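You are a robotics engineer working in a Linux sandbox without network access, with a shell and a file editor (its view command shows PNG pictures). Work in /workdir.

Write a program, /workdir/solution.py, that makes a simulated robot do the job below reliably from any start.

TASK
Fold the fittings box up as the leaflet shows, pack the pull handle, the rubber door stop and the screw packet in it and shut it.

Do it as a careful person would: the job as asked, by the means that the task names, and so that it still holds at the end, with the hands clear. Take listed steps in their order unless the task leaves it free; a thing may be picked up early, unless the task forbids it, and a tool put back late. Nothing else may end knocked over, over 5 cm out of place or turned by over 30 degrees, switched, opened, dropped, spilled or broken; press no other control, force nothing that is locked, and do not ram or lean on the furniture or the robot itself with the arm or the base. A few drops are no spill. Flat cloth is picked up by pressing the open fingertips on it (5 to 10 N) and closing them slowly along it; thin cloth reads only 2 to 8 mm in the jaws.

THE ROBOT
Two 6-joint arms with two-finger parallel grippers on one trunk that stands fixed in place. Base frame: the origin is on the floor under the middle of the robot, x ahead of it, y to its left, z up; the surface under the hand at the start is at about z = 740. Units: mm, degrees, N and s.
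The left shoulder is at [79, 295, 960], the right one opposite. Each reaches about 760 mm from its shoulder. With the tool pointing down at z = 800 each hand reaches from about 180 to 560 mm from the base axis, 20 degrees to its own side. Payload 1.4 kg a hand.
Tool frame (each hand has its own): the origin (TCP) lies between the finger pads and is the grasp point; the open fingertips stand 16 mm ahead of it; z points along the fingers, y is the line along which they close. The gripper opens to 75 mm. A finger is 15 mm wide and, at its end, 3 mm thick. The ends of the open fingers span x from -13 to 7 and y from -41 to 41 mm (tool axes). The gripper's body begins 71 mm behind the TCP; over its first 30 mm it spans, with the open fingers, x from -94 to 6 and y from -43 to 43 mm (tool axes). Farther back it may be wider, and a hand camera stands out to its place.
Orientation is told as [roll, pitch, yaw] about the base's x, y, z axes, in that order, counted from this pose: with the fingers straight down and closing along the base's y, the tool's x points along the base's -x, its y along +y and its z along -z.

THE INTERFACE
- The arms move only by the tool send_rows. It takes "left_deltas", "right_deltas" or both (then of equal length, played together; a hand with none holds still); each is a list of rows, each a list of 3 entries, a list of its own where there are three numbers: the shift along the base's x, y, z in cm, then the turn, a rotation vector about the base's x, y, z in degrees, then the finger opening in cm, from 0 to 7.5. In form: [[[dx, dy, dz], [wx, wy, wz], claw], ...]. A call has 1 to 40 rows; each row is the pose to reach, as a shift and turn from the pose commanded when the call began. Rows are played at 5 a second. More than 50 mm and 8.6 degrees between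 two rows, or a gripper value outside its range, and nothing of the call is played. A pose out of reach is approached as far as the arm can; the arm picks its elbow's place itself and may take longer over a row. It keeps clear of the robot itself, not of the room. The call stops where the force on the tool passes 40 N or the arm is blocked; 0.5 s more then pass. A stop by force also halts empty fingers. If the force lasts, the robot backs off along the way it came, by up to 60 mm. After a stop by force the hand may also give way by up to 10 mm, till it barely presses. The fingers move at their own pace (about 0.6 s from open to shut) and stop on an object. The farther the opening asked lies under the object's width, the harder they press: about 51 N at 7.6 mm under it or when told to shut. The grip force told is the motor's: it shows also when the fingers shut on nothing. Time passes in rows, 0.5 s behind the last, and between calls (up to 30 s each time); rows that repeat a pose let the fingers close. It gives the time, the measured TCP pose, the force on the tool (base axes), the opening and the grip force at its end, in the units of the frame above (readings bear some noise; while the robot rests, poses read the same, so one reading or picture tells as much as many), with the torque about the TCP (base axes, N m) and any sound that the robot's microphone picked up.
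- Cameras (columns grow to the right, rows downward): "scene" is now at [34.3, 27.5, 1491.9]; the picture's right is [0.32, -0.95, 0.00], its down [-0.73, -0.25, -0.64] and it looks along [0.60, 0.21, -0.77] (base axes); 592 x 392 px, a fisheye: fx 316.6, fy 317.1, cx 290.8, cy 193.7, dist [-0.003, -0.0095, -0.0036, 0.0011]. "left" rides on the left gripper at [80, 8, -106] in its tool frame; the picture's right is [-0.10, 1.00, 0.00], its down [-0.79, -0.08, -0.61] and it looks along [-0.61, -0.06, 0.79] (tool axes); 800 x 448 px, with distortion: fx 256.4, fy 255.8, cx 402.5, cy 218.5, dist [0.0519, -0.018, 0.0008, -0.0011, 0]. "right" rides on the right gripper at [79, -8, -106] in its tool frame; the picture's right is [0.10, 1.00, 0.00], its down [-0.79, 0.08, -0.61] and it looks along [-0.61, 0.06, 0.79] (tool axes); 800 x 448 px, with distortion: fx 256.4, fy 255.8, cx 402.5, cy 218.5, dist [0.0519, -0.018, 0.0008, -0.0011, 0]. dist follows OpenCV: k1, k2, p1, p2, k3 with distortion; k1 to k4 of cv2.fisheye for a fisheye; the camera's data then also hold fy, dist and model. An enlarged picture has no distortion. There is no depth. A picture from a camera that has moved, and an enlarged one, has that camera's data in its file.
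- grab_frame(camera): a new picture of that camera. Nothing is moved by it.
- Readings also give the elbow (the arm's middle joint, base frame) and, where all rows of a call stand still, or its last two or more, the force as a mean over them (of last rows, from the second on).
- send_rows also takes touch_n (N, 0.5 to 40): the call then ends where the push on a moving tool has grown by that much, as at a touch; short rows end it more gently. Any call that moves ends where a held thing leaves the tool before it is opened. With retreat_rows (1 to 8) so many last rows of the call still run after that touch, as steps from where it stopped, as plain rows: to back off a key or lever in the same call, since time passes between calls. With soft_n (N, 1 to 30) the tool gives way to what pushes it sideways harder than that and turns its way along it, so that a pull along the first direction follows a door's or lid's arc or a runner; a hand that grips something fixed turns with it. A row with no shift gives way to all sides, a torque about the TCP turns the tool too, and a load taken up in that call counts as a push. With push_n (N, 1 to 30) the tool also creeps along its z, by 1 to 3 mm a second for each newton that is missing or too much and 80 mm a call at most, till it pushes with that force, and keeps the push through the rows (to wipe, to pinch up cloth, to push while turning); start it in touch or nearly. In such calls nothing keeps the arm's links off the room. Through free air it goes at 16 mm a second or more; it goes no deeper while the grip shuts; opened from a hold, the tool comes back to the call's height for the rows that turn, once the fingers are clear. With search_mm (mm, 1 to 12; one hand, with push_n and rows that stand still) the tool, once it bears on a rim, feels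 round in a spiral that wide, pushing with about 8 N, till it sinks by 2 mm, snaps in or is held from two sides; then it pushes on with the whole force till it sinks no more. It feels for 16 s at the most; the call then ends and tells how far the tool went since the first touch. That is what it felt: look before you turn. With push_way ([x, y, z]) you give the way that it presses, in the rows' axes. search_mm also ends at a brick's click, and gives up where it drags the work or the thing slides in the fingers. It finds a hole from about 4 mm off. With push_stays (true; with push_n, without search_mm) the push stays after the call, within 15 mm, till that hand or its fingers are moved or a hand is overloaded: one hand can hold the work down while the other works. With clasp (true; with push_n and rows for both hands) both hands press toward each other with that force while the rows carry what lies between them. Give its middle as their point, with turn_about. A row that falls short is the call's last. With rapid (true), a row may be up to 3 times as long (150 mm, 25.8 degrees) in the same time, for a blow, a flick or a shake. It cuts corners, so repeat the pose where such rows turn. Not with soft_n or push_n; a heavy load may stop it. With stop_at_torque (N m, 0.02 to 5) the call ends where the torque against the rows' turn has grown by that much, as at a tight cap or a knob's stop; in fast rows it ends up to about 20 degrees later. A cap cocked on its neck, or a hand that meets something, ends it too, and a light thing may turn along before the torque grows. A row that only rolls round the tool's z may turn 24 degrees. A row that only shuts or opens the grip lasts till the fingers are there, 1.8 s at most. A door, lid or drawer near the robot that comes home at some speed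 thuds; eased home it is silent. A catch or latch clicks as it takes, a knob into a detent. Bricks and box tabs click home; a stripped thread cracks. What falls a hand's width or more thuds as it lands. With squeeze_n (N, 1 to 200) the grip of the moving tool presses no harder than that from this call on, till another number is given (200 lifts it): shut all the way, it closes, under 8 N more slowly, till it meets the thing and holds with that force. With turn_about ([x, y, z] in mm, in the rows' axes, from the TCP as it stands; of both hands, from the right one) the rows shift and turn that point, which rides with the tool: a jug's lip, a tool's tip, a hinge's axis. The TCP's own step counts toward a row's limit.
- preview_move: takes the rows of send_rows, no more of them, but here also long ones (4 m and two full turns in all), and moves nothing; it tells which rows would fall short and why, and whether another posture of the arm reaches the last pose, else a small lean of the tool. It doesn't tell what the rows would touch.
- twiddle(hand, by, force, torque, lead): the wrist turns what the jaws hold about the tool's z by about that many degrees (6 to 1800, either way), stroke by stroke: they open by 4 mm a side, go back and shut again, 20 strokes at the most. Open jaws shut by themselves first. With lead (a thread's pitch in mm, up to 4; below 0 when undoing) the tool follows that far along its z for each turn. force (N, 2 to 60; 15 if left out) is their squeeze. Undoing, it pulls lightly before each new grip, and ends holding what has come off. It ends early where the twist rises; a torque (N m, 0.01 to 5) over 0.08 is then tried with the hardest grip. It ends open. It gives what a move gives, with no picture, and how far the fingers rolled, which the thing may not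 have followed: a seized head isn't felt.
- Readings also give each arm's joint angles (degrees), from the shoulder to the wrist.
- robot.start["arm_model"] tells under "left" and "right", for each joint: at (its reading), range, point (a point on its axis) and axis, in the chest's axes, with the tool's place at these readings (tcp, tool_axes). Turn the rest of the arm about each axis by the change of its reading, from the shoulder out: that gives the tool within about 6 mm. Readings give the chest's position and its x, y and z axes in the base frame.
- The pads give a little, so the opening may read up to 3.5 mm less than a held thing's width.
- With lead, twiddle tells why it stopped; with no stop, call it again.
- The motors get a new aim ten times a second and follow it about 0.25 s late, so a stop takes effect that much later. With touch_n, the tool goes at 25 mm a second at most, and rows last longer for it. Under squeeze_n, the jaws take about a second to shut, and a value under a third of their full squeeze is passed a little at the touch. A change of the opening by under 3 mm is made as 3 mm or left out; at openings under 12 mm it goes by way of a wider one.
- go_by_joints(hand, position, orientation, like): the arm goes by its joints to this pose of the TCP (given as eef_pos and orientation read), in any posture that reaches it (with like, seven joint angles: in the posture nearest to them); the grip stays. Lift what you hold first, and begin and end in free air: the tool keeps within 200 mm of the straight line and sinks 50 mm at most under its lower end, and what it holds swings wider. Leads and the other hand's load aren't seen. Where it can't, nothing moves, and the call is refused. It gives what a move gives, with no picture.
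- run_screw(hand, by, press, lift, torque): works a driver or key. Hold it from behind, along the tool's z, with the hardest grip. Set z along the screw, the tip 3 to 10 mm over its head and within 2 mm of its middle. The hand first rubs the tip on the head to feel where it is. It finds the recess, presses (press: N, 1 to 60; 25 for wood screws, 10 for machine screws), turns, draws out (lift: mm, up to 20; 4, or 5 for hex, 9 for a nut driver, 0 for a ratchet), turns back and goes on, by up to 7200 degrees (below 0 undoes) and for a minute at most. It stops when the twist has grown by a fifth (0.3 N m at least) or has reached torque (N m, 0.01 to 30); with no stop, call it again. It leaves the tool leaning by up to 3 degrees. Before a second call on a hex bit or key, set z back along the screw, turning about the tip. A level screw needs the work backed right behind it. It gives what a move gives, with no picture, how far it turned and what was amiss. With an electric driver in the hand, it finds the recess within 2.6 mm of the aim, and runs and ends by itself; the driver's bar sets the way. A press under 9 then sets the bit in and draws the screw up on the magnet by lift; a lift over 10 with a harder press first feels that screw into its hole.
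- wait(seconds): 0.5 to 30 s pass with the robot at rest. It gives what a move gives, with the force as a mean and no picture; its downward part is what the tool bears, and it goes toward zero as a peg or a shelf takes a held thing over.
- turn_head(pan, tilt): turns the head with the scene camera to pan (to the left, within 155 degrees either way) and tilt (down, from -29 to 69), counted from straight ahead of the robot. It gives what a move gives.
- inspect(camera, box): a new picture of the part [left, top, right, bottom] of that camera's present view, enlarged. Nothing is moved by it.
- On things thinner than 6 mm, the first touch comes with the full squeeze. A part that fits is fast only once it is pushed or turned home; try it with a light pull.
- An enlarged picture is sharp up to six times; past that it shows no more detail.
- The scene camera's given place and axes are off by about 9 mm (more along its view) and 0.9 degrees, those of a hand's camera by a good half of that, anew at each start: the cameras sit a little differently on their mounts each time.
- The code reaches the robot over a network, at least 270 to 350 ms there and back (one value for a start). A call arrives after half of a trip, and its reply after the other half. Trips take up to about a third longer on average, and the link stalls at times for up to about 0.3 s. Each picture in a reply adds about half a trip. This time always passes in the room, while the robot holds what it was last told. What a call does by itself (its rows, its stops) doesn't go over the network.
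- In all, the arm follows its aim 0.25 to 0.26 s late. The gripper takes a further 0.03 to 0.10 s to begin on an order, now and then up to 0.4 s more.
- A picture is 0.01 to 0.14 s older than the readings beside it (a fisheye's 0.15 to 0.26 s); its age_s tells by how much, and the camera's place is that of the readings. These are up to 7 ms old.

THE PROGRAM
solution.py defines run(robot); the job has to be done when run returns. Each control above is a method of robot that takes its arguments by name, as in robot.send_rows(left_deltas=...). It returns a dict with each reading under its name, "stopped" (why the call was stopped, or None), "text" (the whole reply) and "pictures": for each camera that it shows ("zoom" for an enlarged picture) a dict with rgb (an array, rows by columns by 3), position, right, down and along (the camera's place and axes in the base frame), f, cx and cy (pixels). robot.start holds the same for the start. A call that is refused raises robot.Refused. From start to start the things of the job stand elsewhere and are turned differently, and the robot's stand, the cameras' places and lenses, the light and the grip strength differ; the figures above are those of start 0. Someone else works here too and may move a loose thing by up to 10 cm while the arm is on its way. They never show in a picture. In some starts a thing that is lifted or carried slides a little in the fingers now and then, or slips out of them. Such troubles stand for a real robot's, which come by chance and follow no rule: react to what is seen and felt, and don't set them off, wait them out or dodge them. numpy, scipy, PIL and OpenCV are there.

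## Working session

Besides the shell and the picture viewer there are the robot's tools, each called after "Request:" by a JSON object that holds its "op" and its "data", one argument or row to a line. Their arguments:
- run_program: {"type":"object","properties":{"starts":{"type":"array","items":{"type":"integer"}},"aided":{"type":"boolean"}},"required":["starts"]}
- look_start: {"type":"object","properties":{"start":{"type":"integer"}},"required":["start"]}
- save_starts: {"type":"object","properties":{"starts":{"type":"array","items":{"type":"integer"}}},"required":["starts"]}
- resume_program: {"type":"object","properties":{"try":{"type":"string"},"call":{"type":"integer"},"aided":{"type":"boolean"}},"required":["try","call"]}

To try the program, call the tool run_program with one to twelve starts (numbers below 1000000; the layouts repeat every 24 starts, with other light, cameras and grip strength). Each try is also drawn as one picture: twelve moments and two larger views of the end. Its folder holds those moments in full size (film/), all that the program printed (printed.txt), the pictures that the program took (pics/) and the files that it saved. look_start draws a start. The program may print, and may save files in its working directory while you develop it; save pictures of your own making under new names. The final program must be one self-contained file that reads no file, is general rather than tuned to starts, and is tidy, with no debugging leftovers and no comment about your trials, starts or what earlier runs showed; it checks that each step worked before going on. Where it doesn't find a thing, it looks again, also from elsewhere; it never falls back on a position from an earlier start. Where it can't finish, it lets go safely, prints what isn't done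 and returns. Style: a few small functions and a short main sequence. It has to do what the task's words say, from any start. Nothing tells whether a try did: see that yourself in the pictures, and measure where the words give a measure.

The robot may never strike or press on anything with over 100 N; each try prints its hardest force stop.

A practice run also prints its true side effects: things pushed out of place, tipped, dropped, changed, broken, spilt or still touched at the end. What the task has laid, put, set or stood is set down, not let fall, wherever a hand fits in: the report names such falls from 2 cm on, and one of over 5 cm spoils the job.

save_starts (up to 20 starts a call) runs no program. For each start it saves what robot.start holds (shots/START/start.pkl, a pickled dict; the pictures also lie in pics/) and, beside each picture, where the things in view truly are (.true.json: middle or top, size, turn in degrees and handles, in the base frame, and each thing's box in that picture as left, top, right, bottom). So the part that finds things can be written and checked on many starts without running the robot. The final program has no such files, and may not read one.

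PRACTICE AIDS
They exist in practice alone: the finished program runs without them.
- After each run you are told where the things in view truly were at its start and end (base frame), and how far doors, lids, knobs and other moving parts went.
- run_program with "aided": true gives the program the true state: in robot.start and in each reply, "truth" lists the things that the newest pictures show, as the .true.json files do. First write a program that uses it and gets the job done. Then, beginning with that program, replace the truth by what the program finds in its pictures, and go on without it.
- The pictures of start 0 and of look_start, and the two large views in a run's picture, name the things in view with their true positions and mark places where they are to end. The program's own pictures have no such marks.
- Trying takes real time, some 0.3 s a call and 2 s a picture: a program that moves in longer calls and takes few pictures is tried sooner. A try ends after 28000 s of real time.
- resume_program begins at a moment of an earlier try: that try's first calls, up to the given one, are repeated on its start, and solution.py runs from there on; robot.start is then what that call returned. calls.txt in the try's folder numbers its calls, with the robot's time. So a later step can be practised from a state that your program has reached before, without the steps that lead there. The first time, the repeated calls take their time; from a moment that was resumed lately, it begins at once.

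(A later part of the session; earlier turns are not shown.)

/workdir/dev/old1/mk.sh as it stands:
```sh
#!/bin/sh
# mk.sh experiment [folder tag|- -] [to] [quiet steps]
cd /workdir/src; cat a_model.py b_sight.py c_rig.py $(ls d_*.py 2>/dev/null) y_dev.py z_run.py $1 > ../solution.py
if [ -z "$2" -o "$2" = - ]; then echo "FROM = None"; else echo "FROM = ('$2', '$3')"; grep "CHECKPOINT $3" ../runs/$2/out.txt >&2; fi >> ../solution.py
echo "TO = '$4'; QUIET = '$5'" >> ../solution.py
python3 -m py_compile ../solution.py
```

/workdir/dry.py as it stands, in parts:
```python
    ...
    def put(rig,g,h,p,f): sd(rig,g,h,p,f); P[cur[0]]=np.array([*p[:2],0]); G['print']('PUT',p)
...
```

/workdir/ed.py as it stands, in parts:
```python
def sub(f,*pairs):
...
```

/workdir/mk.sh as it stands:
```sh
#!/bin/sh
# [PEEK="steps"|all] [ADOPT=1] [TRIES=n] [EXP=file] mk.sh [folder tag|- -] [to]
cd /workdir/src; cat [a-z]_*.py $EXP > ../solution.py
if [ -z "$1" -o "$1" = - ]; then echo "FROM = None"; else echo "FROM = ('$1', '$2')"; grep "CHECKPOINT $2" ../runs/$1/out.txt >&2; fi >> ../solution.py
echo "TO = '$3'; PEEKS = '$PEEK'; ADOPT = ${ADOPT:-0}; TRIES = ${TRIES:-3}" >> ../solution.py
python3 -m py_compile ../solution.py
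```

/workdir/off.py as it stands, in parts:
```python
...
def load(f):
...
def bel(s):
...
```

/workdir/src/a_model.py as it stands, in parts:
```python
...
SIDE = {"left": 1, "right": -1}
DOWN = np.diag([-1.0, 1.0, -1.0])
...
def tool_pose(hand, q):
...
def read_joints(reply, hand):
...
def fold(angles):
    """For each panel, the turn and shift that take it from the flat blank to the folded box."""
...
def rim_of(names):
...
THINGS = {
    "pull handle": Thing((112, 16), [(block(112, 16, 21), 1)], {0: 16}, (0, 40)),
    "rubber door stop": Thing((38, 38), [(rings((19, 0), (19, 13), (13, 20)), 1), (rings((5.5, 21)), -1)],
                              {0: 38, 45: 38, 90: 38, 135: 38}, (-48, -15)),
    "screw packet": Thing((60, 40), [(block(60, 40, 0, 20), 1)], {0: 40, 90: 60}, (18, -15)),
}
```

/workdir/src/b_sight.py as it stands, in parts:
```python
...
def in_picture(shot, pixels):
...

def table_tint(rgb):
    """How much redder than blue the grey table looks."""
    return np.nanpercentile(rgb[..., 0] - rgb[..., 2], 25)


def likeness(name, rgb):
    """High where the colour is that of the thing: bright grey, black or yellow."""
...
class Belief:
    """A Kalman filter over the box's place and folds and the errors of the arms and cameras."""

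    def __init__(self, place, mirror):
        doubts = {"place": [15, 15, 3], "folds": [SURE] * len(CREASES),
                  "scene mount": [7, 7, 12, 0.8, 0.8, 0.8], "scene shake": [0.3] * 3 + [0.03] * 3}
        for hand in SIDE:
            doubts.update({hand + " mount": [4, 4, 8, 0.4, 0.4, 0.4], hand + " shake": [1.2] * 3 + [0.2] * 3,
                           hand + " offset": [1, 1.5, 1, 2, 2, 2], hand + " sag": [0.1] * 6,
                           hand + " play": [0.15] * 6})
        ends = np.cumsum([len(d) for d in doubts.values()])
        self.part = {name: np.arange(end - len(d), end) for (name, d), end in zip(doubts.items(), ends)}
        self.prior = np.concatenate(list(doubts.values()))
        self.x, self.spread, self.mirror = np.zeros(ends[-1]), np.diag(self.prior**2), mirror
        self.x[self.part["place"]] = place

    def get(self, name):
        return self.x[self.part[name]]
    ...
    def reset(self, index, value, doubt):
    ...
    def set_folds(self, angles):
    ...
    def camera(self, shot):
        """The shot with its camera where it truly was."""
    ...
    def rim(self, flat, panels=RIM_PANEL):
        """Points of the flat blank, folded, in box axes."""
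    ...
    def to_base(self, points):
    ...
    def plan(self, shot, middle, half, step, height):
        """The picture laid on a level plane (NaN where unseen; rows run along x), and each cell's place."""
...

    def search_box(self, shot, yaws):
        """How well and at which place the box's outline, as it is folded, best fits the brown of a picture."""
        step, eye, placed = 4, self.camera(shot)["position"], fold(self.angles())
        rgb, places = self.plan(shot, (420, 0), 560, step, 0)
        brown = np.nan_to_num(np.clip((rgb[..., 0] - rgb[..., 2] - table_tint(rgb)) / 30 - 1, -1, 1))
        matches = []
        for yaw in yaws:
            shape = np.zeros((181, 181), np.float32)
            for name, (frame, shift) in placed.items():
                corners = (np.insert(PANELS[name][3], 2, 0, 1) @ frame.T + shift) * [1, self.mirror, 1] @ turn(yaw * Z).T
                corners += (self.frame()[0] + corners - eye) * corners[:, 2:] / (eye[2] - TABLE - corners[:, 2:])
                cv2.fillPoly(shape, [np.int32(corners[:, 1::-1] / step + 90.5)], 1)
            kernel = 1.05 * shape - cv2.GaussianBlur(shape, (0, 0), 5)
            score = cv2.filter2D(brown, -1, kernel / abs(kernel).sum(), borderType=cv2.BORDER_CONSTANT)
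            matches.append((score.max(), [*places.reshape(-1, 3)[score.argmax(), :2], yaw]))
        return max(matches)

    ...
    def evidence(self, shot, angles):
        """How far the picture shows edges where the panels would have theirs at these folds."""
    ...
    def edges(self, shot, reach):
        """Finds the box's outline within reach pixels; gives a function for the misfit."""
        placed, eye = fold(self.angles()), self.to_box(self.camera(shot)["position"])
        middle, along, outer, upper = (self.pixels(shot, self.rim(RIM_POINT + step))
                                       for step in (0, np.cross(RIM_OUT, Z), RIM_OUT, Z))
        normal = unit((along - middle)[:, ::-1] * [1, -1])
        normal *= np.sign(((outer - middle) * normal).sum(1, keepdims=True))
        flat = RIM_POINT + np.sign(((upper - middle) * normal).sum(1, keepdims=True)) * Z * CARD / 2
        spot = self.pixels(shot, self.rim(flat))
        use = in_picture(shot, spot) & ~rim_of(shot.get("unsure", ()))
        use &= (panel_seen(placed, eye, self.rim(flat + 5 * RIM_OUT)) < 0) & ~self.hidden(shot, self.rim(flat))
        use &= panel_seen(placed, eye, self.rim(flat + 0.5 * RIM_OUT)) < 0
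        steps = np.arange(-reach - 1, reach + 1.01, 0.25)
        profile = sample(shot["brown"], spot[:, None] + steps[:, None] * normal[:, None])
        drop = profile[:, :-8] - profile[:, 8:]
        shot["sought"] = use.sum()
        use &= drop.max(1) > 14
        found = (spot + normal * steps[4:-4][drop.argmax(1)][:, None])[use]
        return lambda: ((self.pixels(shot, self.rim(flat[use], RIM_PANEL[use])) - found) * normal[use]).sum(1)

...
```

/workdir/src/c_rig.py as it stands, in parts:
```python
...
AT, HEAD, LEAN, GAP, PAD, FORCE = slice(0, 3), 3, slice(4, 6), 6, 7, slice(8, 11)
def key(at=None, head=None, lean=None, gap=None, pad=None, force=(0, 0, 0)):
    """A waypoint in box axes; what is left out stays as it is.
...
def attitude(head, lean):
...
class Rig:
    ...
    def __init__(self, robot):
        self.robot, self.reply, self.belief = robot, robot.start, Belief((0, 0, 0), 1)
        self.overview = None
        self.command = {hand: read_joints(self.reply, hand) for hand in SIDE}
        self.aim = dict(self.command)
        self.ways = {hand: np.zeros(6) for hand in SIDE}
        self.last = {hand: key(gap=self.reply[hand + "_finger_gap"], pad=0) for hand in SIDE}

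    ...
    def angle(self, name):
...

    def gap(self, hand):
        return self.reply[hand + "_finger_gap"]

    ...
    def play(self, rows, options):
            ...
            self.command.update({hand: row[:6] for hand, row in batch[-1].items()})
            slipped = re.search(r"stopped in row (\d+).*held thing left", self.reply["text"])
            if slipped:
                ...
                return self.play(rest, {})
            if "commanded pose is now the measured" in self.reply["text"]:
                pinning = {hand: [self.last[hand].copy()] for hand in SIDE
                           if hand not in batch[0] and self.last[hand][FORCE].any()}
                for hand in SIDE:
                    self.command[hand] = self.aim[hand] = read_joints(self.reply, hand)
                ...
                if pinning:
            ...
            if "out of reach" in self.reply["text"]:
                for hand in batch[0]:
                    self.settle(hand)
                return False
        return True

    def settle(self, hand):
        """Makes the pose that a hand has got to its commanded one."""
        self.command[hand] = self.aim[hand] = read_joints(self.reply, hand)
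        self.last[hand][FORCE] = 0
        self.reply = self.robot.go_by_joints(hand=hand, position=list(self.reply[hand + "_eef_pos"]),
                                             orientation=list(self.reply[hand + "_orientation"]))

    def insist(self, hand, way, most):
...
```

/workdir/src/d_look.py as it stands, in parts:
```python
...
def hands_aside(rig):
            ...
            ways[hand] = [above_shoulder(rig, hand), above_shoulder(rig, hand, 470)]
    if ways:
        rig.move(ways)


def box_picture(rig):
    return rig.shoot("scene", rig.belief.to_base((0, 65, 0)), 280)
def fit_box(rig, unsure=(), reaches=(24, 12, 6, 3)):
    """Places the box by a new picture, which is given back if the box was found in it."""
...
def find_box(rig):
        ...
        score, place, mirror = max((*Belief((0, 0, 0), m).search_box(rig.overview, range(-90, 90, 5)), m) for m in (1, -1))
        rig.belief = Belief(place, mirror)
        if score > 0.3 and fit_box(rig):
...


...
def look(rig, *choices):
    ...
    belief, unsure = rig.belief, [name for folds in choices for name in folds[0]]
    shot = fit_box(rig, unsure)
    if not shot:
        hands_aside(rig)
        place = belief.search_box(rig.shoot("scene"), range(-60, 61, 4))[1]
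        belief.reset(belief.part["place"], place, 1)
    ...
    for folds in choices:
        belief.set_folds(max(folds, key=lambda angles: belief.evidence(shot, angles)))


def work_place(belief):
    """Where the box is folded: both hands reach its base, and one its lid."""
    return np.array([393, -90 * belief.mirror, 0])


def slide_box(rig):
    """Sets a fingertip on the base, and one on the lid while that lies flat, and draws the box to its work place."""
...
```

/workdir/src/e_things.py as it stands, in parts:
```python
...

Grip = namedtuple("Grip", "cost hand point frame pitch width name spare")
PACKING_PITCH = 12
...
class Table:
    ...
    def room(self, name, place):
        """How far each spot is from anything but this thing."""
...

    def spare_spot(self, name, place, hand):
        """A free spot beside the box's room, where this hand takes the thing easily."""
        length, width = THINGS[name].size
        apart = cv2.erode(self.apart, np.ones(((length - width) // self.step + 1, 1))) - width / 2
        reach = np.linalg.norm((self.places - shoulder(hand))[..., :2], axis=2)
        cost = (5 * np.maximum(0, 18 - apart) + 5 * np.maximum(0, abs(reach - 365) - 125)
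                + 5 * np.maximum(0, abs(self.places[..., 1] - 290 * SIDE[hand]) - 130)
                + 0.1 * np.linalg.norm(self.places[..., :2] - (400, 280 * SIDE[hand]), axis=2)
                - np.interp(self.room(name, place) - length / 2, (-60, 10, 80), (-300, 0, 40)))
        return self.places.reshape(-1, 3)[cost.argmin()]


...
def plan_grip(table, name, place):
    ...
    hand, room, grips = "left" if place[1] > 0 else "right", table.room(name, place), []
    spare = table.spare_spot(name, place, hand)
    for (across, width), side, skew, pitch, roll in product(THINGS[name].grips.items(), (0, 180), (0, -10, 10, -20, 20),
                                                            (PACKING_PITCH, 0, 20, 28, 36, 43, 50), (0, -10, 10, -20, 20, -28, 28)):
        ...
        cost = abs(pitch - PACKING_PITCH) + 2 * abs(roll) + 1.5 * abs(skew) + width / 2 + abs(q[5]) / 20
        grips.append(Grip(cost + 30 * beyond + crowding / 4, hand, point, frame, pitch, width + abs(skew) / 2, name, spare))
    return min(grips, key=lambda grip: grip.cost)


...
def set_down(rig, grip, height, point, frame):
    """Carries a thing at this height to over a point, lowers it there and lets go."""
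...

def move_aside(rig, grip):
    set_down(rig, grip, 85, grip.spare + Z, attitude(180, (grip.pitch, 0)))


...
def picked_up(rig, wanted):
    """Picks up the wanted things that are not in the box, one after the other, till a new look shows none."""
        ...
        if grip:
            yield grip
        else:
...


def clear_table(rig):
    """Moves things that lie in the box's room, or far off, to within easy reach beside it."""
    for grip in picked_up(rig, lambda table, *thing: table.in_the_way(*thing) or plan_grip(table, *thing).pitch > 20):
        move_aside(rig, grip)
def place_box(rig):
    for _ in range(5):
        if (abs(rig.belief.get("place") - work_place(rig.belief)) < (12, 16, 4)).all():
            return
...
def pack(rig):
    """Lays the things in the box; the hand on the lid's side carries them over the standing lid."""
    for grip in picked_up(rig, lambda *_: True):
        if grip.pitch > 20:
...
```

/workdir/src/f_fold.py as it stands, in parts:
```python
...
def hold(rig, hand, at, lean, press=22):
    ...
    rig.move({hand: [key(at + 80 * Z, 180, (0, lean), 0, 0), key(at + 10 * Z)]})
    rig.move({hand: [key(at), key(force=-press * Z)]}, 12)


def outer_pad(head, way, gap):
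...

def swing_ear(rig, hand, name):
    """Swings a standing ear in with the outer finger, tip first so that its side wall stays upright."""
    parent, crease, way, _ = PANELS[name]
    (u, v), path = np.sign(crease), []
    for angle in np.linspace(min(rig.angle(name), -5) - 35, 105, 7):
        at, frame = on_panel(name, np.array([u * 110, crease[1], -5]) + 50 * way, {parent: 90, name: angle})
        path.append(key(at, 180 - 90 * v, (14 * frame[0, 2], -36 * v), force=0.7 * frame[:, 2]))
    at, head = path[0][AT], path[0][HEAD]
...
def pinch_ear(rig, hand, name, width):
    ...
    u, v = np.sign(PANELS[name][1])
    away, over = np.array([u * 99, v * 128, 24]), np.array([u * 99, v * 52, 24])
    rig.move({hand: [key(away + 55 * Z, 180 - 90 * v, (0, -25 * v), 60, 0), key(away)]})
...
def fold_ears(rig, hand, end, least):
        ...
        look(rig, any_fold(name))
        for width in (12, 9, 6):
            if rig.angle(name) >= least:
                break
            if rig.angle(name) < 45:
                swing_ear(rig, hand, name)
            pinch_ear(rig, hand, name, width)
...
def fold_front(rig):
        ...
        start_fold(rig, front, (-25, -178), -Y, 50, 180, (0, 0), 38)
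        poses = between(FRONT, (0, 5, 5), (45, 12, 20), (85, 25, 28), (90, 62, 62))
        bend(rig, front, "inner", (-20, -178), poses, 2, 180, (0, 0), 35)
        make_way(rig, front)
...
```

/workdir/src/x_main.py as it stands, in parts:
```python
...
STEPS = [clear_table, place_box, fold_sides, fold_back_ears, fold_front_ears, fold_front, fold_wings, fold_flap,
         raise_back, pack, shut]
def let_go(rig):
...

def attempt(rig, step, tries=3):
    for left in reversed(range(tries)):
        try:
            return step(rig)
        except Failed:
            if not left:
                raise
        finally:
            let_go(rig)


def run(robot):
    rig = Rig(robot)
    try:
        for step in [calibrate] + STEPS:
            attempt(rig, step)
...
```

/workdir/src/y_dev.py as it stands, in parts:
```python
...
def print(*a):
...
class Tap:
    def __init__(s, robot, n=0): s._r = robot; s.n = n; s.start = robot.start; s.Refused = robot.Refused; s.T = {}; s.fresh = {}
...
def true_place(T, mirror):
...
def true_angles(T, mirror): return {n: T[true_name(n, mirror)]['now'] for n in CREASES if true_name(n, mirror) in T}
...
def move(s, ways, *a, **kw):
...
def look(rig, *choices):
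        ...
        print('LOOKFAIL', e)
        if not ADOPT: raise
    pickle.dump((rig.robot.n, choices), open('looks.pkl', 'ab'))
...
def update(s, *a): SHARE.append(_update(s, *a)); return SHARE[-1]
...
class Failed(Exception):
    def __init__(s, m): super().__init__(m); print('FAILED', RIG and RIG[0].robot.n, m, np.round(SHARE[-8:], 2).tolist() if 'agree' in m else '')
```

View /workdir/m.png

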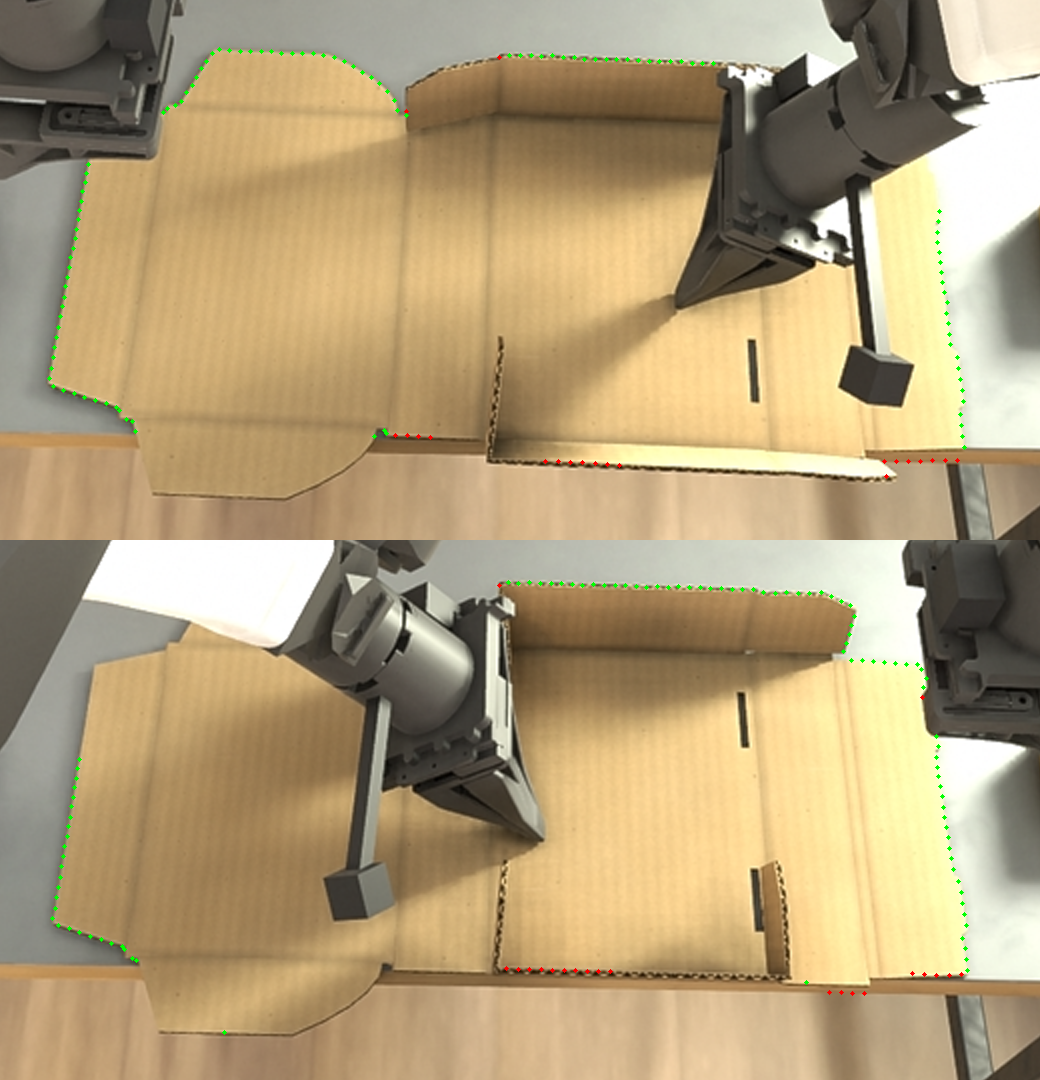

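```bash
cd /workdir && cat ed.py dry.py && cat > /tmp/e.py <<'EOF'
from ed import *
sub('b','''    def __init__(self, place, mirror):
''','''    def __init__(self, place, mirror, brink=0):
''','''        self.x[self.part["place"]] = place

''','''        self.x[self.part["place"]], self.brink = place, brink

''','''        use = in_picture(shot, spot) & ~rim_of(shot.get("unsure", ()))
''','''        use = in_picture(shot, spot) & ~rim_of(shot.get("unsure", ())) & (self.to_base(self.rim(flat))[:, 0] > self.brink + 15)
''','''    def search_box(self, shot, yaws):
        """How well and at which place the box's outline, as it is folded, best fits the brown of a picture."""
        step, eye, placed = 4, self.camera(shot)["position"], fold(self.angles())
        rgb, places = self.plan(shot, (420, 0), 560, step, 0)
        brown = np.nan_to_num(np.clip((rgb[..., 0] - rgb[..., 2] - table_tint(rgb)) / 30 - 1, -1, 1))
        matches = []
''','''    def brown_plan(self, shot, step):
        """1 where the plan is as brown as card and -1 where it is as grey as the table; and each cell's place."""
        rgb, places = self.plan(shot, (420, 0), 560, step, 0)
        brown = rgb[..., 0] - rgb[..., 2]
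        return np.nan_to_num(np.clip((brown - np.nanpercentile(brown, 25)) / 30 - 1, -1, 1)), places

    def search_brink(self, shot):
        """The x of the table's near edge, short of which the floor looks like card."""
        brown, places = self.brown_plan(shot, 4)
        rows = places[np.percentile(brown[:, 30:-30], 30, axis=1) > -0.4, 0, 0]
        return rows[rows < 340].max(initial=0)

    def search_box(self, shot, yaws, step=4):
        """How well and at which place the box's outline, as it is folded, best fits the brown of a picture."""
        eye, placed, matches = self.camera(shot)["position"], fold(self.angles()), []
        brown, places = self.brown_plan(shot, step)
''','''def table_tint(rgb):
    """How much redder than blue the grey table looks."""
    return np.nanpercentile(rgb[..., 0] - rgb[..., 2], 25)


''','')
sub('d','Belief(place, mirror)','Belief(place, mirror, rig.belief.search_brink(rig.overview))')
put('d','''def fit_box(rig, unsure=()):
    """Places the box by a new picture, which is given back if the box was found in it."""
    belief, shot, fits = rig.belief, dict(box_picture(rig), unsure=unsure), []
    index, before = belief.part["place"], belief.get("place")
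    for reaches in ((24, 12, 6, 3), (7, 4, 3)):
        belief.reset(index, before, (15, 15, 4))
        fits.append((belief.update([shot], reaches), list(belief.get("place"))))
    share, place = max(fits)
    belief.reset(index, place if share > 0.55 else before, (15, 15, 4))
    return shot if share > 0.55 and belief.update([shot], (3,)) else None
''')
sub('d','''    shot = fit_box(rig, unsure)
    if not shot:
        hands_aside(rig)
''','''    shot, pinned = fit_box(rig, unsure), rig.pinning()
    if not shot:
        hands_aside(rig)
''','''        belief.set_folds(max(folds, key=lambda angles: belief.evidence(shot, angles)))
''','''        belief.set_folds(max(folds, key=lambda angles: belief.evidence(shot, angles)))
    if pinned and (not rig.pinning() or out_of_place(belief) > 2):
        raise Failed("the box did not stay where it was pinned")
''','''def slide_box(rig):''','''def out_of_place(belief):
    return abs((belief.get("place") - work_place(belief)) / (10, 16, 4)).max()


def slide_box(rig):''')
sub('e','(abs(rig.belief.get("place") - work_place(rig.belief)) < (12, 16, 4)).all()','out_of_place(rig.belief) < 1',
'"cost hand point frame pitch width name spare"','"cost hand point frame pitch width name place"',
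'''    spare = table.spare_spot(name, place, hand)
''','','name, spare))','name, place))',
'''    def spare_spot(self, name, place, hand):
        """A free spot beside the box's room, where this hand takes the thing easily."""
        length, width = THINGS[name].size
''','''    def spare_spot(self, grip):
        """A free spot beside the box's room, where the same hand takes the thing easily."""
        hand, (length, width) = grip.hand, THINGS[grip.name].size
''','''                + 0.1 * np''','''                + 5 * np.maximum(0, 280 + 2 * grip.pitch - self.places[..., 0])
                + 0.1 * np''','self.room(name, place) - length','self.room(grip.name, grip.place) - length',
'''def move_aside(rig, grip):
    set_down(rig, grip, 85, grip.spare + Z, attitude(180, (grip.pitch, 0)))''',
'''def move_aside(rig, table, grip):
    set_down(rig, grip, 85, table.spare_spot(grip) + Z, attitude(180, (min(grip.pitch, 10 + grip.pitch / 2), 0)))''',
'yield grip','yield table, grip','for grip in picked_up(rig, lambda table,','for table, grip in picked_up(rig, lambda table,',
'for grip in picked_up(rig, lambda *_','for table, grip in picked_up(rig, lambda *_',
'''> 20):
        move_aside(rig, grip)''','''> 20):
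        move_aside(rig, table, grip)''','''            move_aside(rig, grip)''','''            move_aside(rig, table, grip)''')
sub('c','''    def gap(self, hand):''','''    def pinning(self):
        return [hand for hand in SIDE if self.last[hand][FORCE].any()]

    def gap(self, hand):''','''                pinning = {hand: [self.last[hand].copy()] for hand in SIDE
                           if hand not in batch[0] and self.last[hand][FORCE].any()}
''','''                pinning = {hand: [self.last[hand].copy()] for hand in self.pinning() if hand not in batch[0]}
''','''                for hand in batch[0]:
                    self.settle(hand)
''','''                for hand in batch[0]:
                    self.command[hand] = self.aim[hand] = read_joints(self.reply, hand)
                    self.last[hand][FORCE] = 0
                    self.settle(hand)
''','''        """Makes the pose that a hand has got to its commanded one."""
        self.command[hand] = self.aim[hand] = read_joints(self.reply, hand)
        self.last[hand][FORCE] = 0
        self.reply = self.robot.go_by_joints(hand=hand, position=list(self.reply[hand + "_eef_pos"]),
                                             orientation=list(self.reply[hand + "_orientation"]))
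''','''        """After a row that fell short, makes the robot's commanded pose the one that is reckoned with here."""
        tcp, frame = tool_pose(hand, self.command[hand])
        angles = Rotation.from_matrix(frame @ DOWN).as_euler("xyz", degrees=True)
        try:
            self.reply = self.robot.go_by_joints(hand=hand, position=tcp.tolist(), orientation=angles.tolist())
            self.adrift.discard(hand)
        except self.robot.Refused:
            self.adrift.add(hand)
''','self.overview = None','self.overview, self.adrift = None, set()')
sub('d','''    if ways:
        rig.move(ways)
''','''    if ways:
        rig.move(ways)
    for hand in list(rig.adrift):
        rig.settle(hand)
''')
sub('f','''    rig.move({hand: [key(at), key(force=-press * Z)]}, 12)
''','''    rig.move({hand: [key(at), key(force=-press * Z)]}, 12)
    look(rig)
''','def swing_ear(rig, hand, name):','def swing_ear(rig, hand, name, lever):',
'tip first so that its side wall stays upright','tip first and rising, so that it does not dig in',
'min(rig.angle(name), -5) - 35, 105, 7','min(rig.angle(name) - 28, -38), 118, 8',
'np.array([u * 110, crease[1], -5]) + 50 * way','np.array([u * (110 + max(0, angle) / 6), crease[1], -5]) + lever * way',
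'(14 * frame[0, 2], -36 * v)','(np.interp(angle, (-40, 0), (0, 14)) * frame[0, 2], -36 * v)',
'np.array([u * 99, v * 128, 24])','np.array([u * 110, v * 128, 24])',
'for width in (12, 9, 6):','for lever, width in ((43, 12), (37, 9), (46, 6)):',
'''rig.angle(name) < 45:
                swing_ear(rig, hand, name)''','''rig.angle(name) < 55:
                swing_ear(rig, hand, name, lever)''',
'(0, 5, 5), (45, 12, 20), (85, 25, 28), (90, 62, 62))','(0, 5, 5), (50, 8, 10), (94, 10, 12), (94, 35, 27), (80, 52, 40), (82, 68, 60))',
'poses, 2, 180','poses, 4, 180')
put('x','''def attempt(rig, step, tries=3):
    """Does a step; when it fails, looks at the box, draws it back to its place and does what is left of the step."""
    for done in range(tries):
        try:
            if done and step in STEPS[2:]:
                hands_aside(rig)
                look(rig)
                place_box(rig)
            return step(rig)
        except Failed:
            if done == tries - 1:
                raise
        finally:
            let_go(rig)
''')
EOF
PYTHONPATH=. python3 /tmp/e.py; grep -n table_tint src/*; sed -i 's/        if not ADOPT: raise/        raise/' src/y_dev.py
```

```text
def sub(f,*pairs):
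    f=f if '/' in f or f.endswith('.py') else __import__('glob').glob(f'/workdir/src/{f}_*.py')[0]
    s=open(f).read()
    for a,b in zip(pairs[::2],pairs[1::2]):
        assert a in s,(f,a); s=s.replace(a,b)
    open(f,'w').write(s)
def put(f,text):
    """replace (or append) top-level defs / methods by name"""
    import re,glob
    f=glob.glob(f'/workdir/src/{f}_*.py')[0]; s=open(f).read(); text=text.strip('\n')
    ind=re.match(' *',text)[0]; name=re.match(r' *((def|class) \w+)',text)[1]
    m=re.search(rf'^{ind}{name}\b.*?(?=\n+ {{0,{len(ind)}}}\S|\n*\Z)',s,re.S|re.M); assert m,name
    open(f,'w').write(s[:m.start()]+text+s[m.end():])
"""kinematic dry run: perfect robot, no pictures. dry.py [v] [layouts]"""
import sys,os,pickle,numpy as np,warnings; warnings.simplefilter('ignore')
from scipy.spatial.transform import Rotation as Ro
from summ import things
for n in [int(a) for a in sys.argv[1:] if a!='v'] or [1]:
    os.chdir('/workdir'); T=things(n); os.makedirs('/tmp/dry_start12',exist_ok=True); os.chdir('/tmp/dry_start12')
    G={'__name__':'sol'}; exec(open('/workdir/solution.py').read(),G); G.update(FROM=None,TO='',PEEKS='',TRIES=1)
    m=1 if abs(T['fittings box']['yaw'])<90 else -1
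    P={k:np.array([*T[k]['centre'][:2],T[k]['yaw']%180]) if k in T else np.array([450.,-350,0]) for k in G['THINGS']}
    B=G['Belief']; B.update=lambda *a,**k:1; B.learn_mount=lambda *a:0
    B.search_box=lambda s,*a:(s.mirror*m,list(G['true_place'](T,m)))
    B.search_thing=lambda s,shot,name,*a:[(2,*P[name])]; B.check_thing=lambda *a:(1,np.zeros(3))
    cur=[0]; pk=G['pick_up']; sd=G['set_down']; sl=G['slide_box']
    def pick(rig,t,name,p): cur[0]=name; return pk(rig,t,name,p)
    def put(rig,g,h,p,f): sd(rig,g,h,p,f); P[cur[0]]=np.array([*p[:2],0]); G['print']('PUT',p)
    def slide(rig): sl(rig); rig.belief.x[:3]=G['work_place'](rig.belief)
    def look(rig,*ch):
        for c in ch:
            for k in c[0]:
                a={'flap':55}.get(k,90)
                if k in G['FRONT']: a=G['LOCKED'][k] if c[0] is G['LOCKED'] else dict(front=46,top=38,inner=25)[k]
                if k in('back','lid') and 'flap' not in c[0]: a=dict(back=15,lid=0)[k] if len(c)<60 else dict(back=35,lid=23)[k]
                if ' ear' in k and len(ch)==1: a=-12
                rig.belief.set_folds({k:a})
    G.update(find_things=G['_find'],pick_up=pick,set_down=put,slide_box=slide,look=look)
    G['Rig'].where=lambda s,h,pad=None:s.as_key(h,s.aim[h],0,s.last[h][7] if pad is None else pad)[:3]
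    G['Rig'].gap=lambda s,h:max(s.reply[h+'_finger_gap'],0) or 40
    G['Rig'].shoot=G['_shoot']
    class R:
        Refused=KeyboardInterrupt
        def __init__(s):
            s.start=pickle.load(open(f'/workdir/shots/{n}/start.pkl','rb')); s.r=dict(s.start); s.r['text']='t: 0 click'; s.r['stopped']=None; s.r['pictures']['zoom']=s.r['pictures']['scene']
        def send_rows(s,**kw):
            s.r=dict(s.r)
            for h in ('left','right'):
                if h+'_deltas' in kw:
                    d=kw[h+'_deltas'][-1]; k=len(kw[h+'_deltas'])
                    s.r[h+'_eef_pos']=np.add(s.r[h+'_eef_pos'],np.array(d[0])*10); s.r[h+'_finger_gap']=d[2]*10
                    s.r[h+'_orientation']=(Ro.from_rotvec(d[1],degrees=True)*Ro.from_euler('xyz',s.r[h+'_orientation'],degrees=True)).as_euler('xyz',degrees=True)
            s.r['t']+=k*.2+.9
            return s.r
        def turn_head(s,**k): return s.r
        wait=grab_frame=inspect=turn_head
    G['run'](R()); print(n,'; '.join(' '.join(l.split()) for l in open('out.txt') if 'v' in sys.argv or l.startswith(('CLIP','CLOSE','FAIL','PICK','PUT')+(('CHECK',) if len(sys.argv)<3 else ()))))
```

```bash
cd /workdir && sed -i 's/-38), 118, 8/-38), 112, 8/' src/f_fold.py && cat > t7.py <<'EOF'
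from off import *
for r in sorted(glob.glob('runs/053*')):
    s=load(f'{r}/shots/003.pkl'); print(r,Belief((0,0,0),1).search_brink(s))
for n in (97,120,131,158):
    s=load(f'runs/053_start5/shots/{n:03d}.pkl'); B=bel(s); B.brink=Belief((0,0,0),1).search_brink(load('runs/053_start5/shots/003.pkl')); B.set_folds(true_angles(s['T'],B.mirror))
    B.reset(B.part['place'],B.get('place'),(15,15,4)); print(B.update([s],(24,12,6,3)), B.get('place')-true_place(s['T'],1))
EOF
python3 t7.py; sed -i "s/rig.belief.x\[:3\]=G\['work_place'\](rig.belief)/rig.belief.x[:3]=G['work_place'](rig.belief)+eval(os.environ.get('OFF','0'))/" dry.py; ADOPT=1 PEEK=all TRIES=2 ./mk.sh; for o in 0 "(9,-15,-3.9)" "(-9,15,3.9)" "(9,15,3.9)" "(-9,-15,-3.9)"; do OFF=$o python3 dry.py 1 | sed 's/CHECKPOINT/@/g; s/.*@ place_box//'; done; python3 dry.py 3 18
```

```text
runs/053_start1 280.0
runs/053_start18 244.0
runs/053_start3 268.0
runs/053_start5 280.0
0.8277777777777777 [11.5 -2.5  0.1]
0.7933333333333333 [11.3 -2.5  0.3]
0.7465753424657534 [11.1 -2.9 -0.1]
0.8596491228070176 [11.1 -2.5  1. ]
 58 t=117; @ fold_sides 77 t=183; @ fold_back_ears 96 t=248; @ fold_front_ears 115 t=312; @ fold_front 134 t=374; @ fold_wings 153 t=440; @ fold_flap 164 t=476; @ raise_back 178 t=522; PICK 187 pull handle cost 25 pitch 12 gap 40; PUT [393. -50. 744.]; PICK 200 rubber door stop cost 34 pitch 12 gap 40; PUT [ 345. -105. 744.]; PICK 213 screw packet cost 35 pitch 12 gap 40; PUT [ 411. -105. 744.]; @ pack 221 t=626; @ shut 237 t=671
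 58 t=117; @ fold_sides 77 t=183; CLIP 92 left [-36. 84.9 12.8 70.3 20. 54.8]; CLIP 93 left [-35.7 80.5 12.4 67.8 22.1 56.2]; CLIP 94 left [-36.6 85.1 12.4 70.2 19.8 54.2]; CLIP 95 left [-34. 77.9 12.5 78.4 20.4 56.9]; @ fold_back_ears 96 t=249; @ fold_front_ears 115 t=313; @ fold_front 134 t=376; @ fold_wings 153 t=441; @ fold_flap 164 t=477; @ raise_back 178 t=524; PICK 187 pull handle cost 25 pitch 12 gap 40; PUT [404.7 -65.1 744. ]; PICK 200 rubber door stop cost 34 pitch 12 gap 40; PUT [ 353.1 -116.7 744. ]; PICK 213 screw packet cost 34 pitch 12 gap 40; PUT [ 418.9 -121.2 744. ]; @ pack 221 t=631; @ shut 237 t=676
 58 t=117; @ fold_sides 77 t=183; @ fold_back_ears 96 t=248; @ fold_front_ears 115 t=312; @ fold_front 134 t=374; @ fold_wings 153 t=439; @ fold_flap 164 t=476; @ raise_back 178 t=522; PICK 187 pull handle cost 25 pitch 12 gap 40; PUT [381.3 -35.1 744. ]; PICK 200 rubber door stop cost 34 pitch 12 gap 40; PUT [337.1 -93.2 744. ]; PICK 213 screw packet cost 35 pitch 12 gap 40; PUT [403. -88.7 744. ]; @ pack 221 t=625; @ shut 237 t=670
 58 t=117; CLIP 72 right [ 30.1 60.6 74.1 87.4 -24.4 -70.1]; @ fold_sides 77 t=183; @ fold_back_ears 96 t=248; @ fold_front_ears 115 t=313; @ fold_front 134 t=375; @ fold_wings 153 t=440; @ fold_flap 164 t=476; @ raise_back 178 t=522; PICK 187 pull handle cost 25 pitch 12 gap 40; PUT [399.3 -35.1 744. ]; PICK 200 rubber door stop cost 34 pitch 12 gap 40; PUT [355.1 -93.2 744. ]; PICK 213 screw packet cost 35 pitch 12 gap 40; PUT [421. -88.7 744. ]; @ pack 221 t=626; @ shut 237 t=671
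 58 t=117; @ fold_sides 77 t=183; @ fold_back_ears 96 t=248; @ fold_front_ears 115 t=312; @ fold_front 134 t=374; @ fold_wings 153 t=440; @ fold_flap 164 t=476; @ raise_back 178 t=522; PICK 187 pull handle cost 25 pitch 12 gap 40; PUT [386.7 -65.1 744. ]; PICK 200 rubber door stop cost 34 pitch 12 gap 40; PUT [ 335.1 -116.7 744. ]; PICK 213 screw packet cost 35 pitch 12 gap 40; PUT [ 400.9 -121.2 744. ]; @ pack 221 t=626; @ shut 237 t=671
3 PICK 33 pull handle cost 12 pitch 12 gap 40; PUT [396. 348. 741.]; PICK 46 rubber door stop cost 27 pitch 12 gap 40; PUT [384. 360. 741.]; PICK 59 screw packet cost 84 pitch 50 gap 40; PUT [ 400. -280. 741.]; PICK 72 screw packet cost 30 pitch 12 gap 40; PUT [ 316. -420. 741.]; PICK 213 pull handle cost 21 pitch 12 gap 40; PUT [393. 50. 744.]; PICK 226 rubber door stop cost 27 pitch 12 gap 40; PUT [345. 105. 744.]; PICK 239 screw packet cost 36 pitch 12 gap 40; PUT [411. 105. 744.]
18 PICK 33 rubber door stop cost 72 pitch 50 gap 40; PUT [400. 360. 741.]; PICK 46 screw packet cost 47 pitch 28 gap 40; PUT [ 400. -296. 741.]; PICK 187 pull handle cost 23 pitch 12 gap 40; PUT [393. 50. 744.]; PICK 200 rubber door stop cost 25 pitch 12 gap 40; PUT [345. 105. 744.]; PICK 213 screw packet cost 26 pitch 12 gap 40; PUT [411. 105. 744.]
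```

```bash
cd /workdir && sed -i 's/cost = (5 \* np.maximum(0, 18 - apart)/cost = (20 * np.maximum(0, 18 - apart)/' src/e_things.py && sed -i 's/\[393, -90 \* belief.mirror, 0\]/[393, -85 * belief.mirror, 0]/; s/(10, 16, 4)/(10, 13, 4)/' src/d_look.py && ADOPT=1 PEEK=all TRIES=2 ./mk.sh && python3 dry.py 3
```

```text
3 CHECKPOINT calibrate 25 t=43; PICK 33 pull handle cost 12 pitch 12 gap 40; PUT [520. 300. 741.]; PICK 46 rubber door stop cost 27 pitch 12 gap 40; PUT [400. 352. 741.]; PICK 59 screw packet cost 84 pitch 50 gap 40; PUT [ 448. -460. 741.]; CHECKPOINT clear_table 67 t=133; CHECKPOINT place_box 71 t=153; CHECKPOINT fold_sides 90 t=219; CHECKPOINT fold_back_ears 109 t=284; CHECKPOINT fold_front_ears 128 t=348; CHECKPOINT fold_front 147 t=410; CHECKPOINT fold_wings 166 t=476; CHECKPOINT fold_flap 177 t=512; CHECKPOINT raise_back 191 t=558; PICK 200 pull handle cost 8 pitch 12 gap 40; PUT [393. 45. 744.]; PICK 213 rubber door stop cost 25 pitch 12 gap 40; PUT [345. 100. 744.]; PICK 226 screw packet cost 36 pitch 12 gap 40; PUT [411. 100. 744.]; CHECKPOINT pack 234 t=657; CHECKPOINT shut 250 t=703
```

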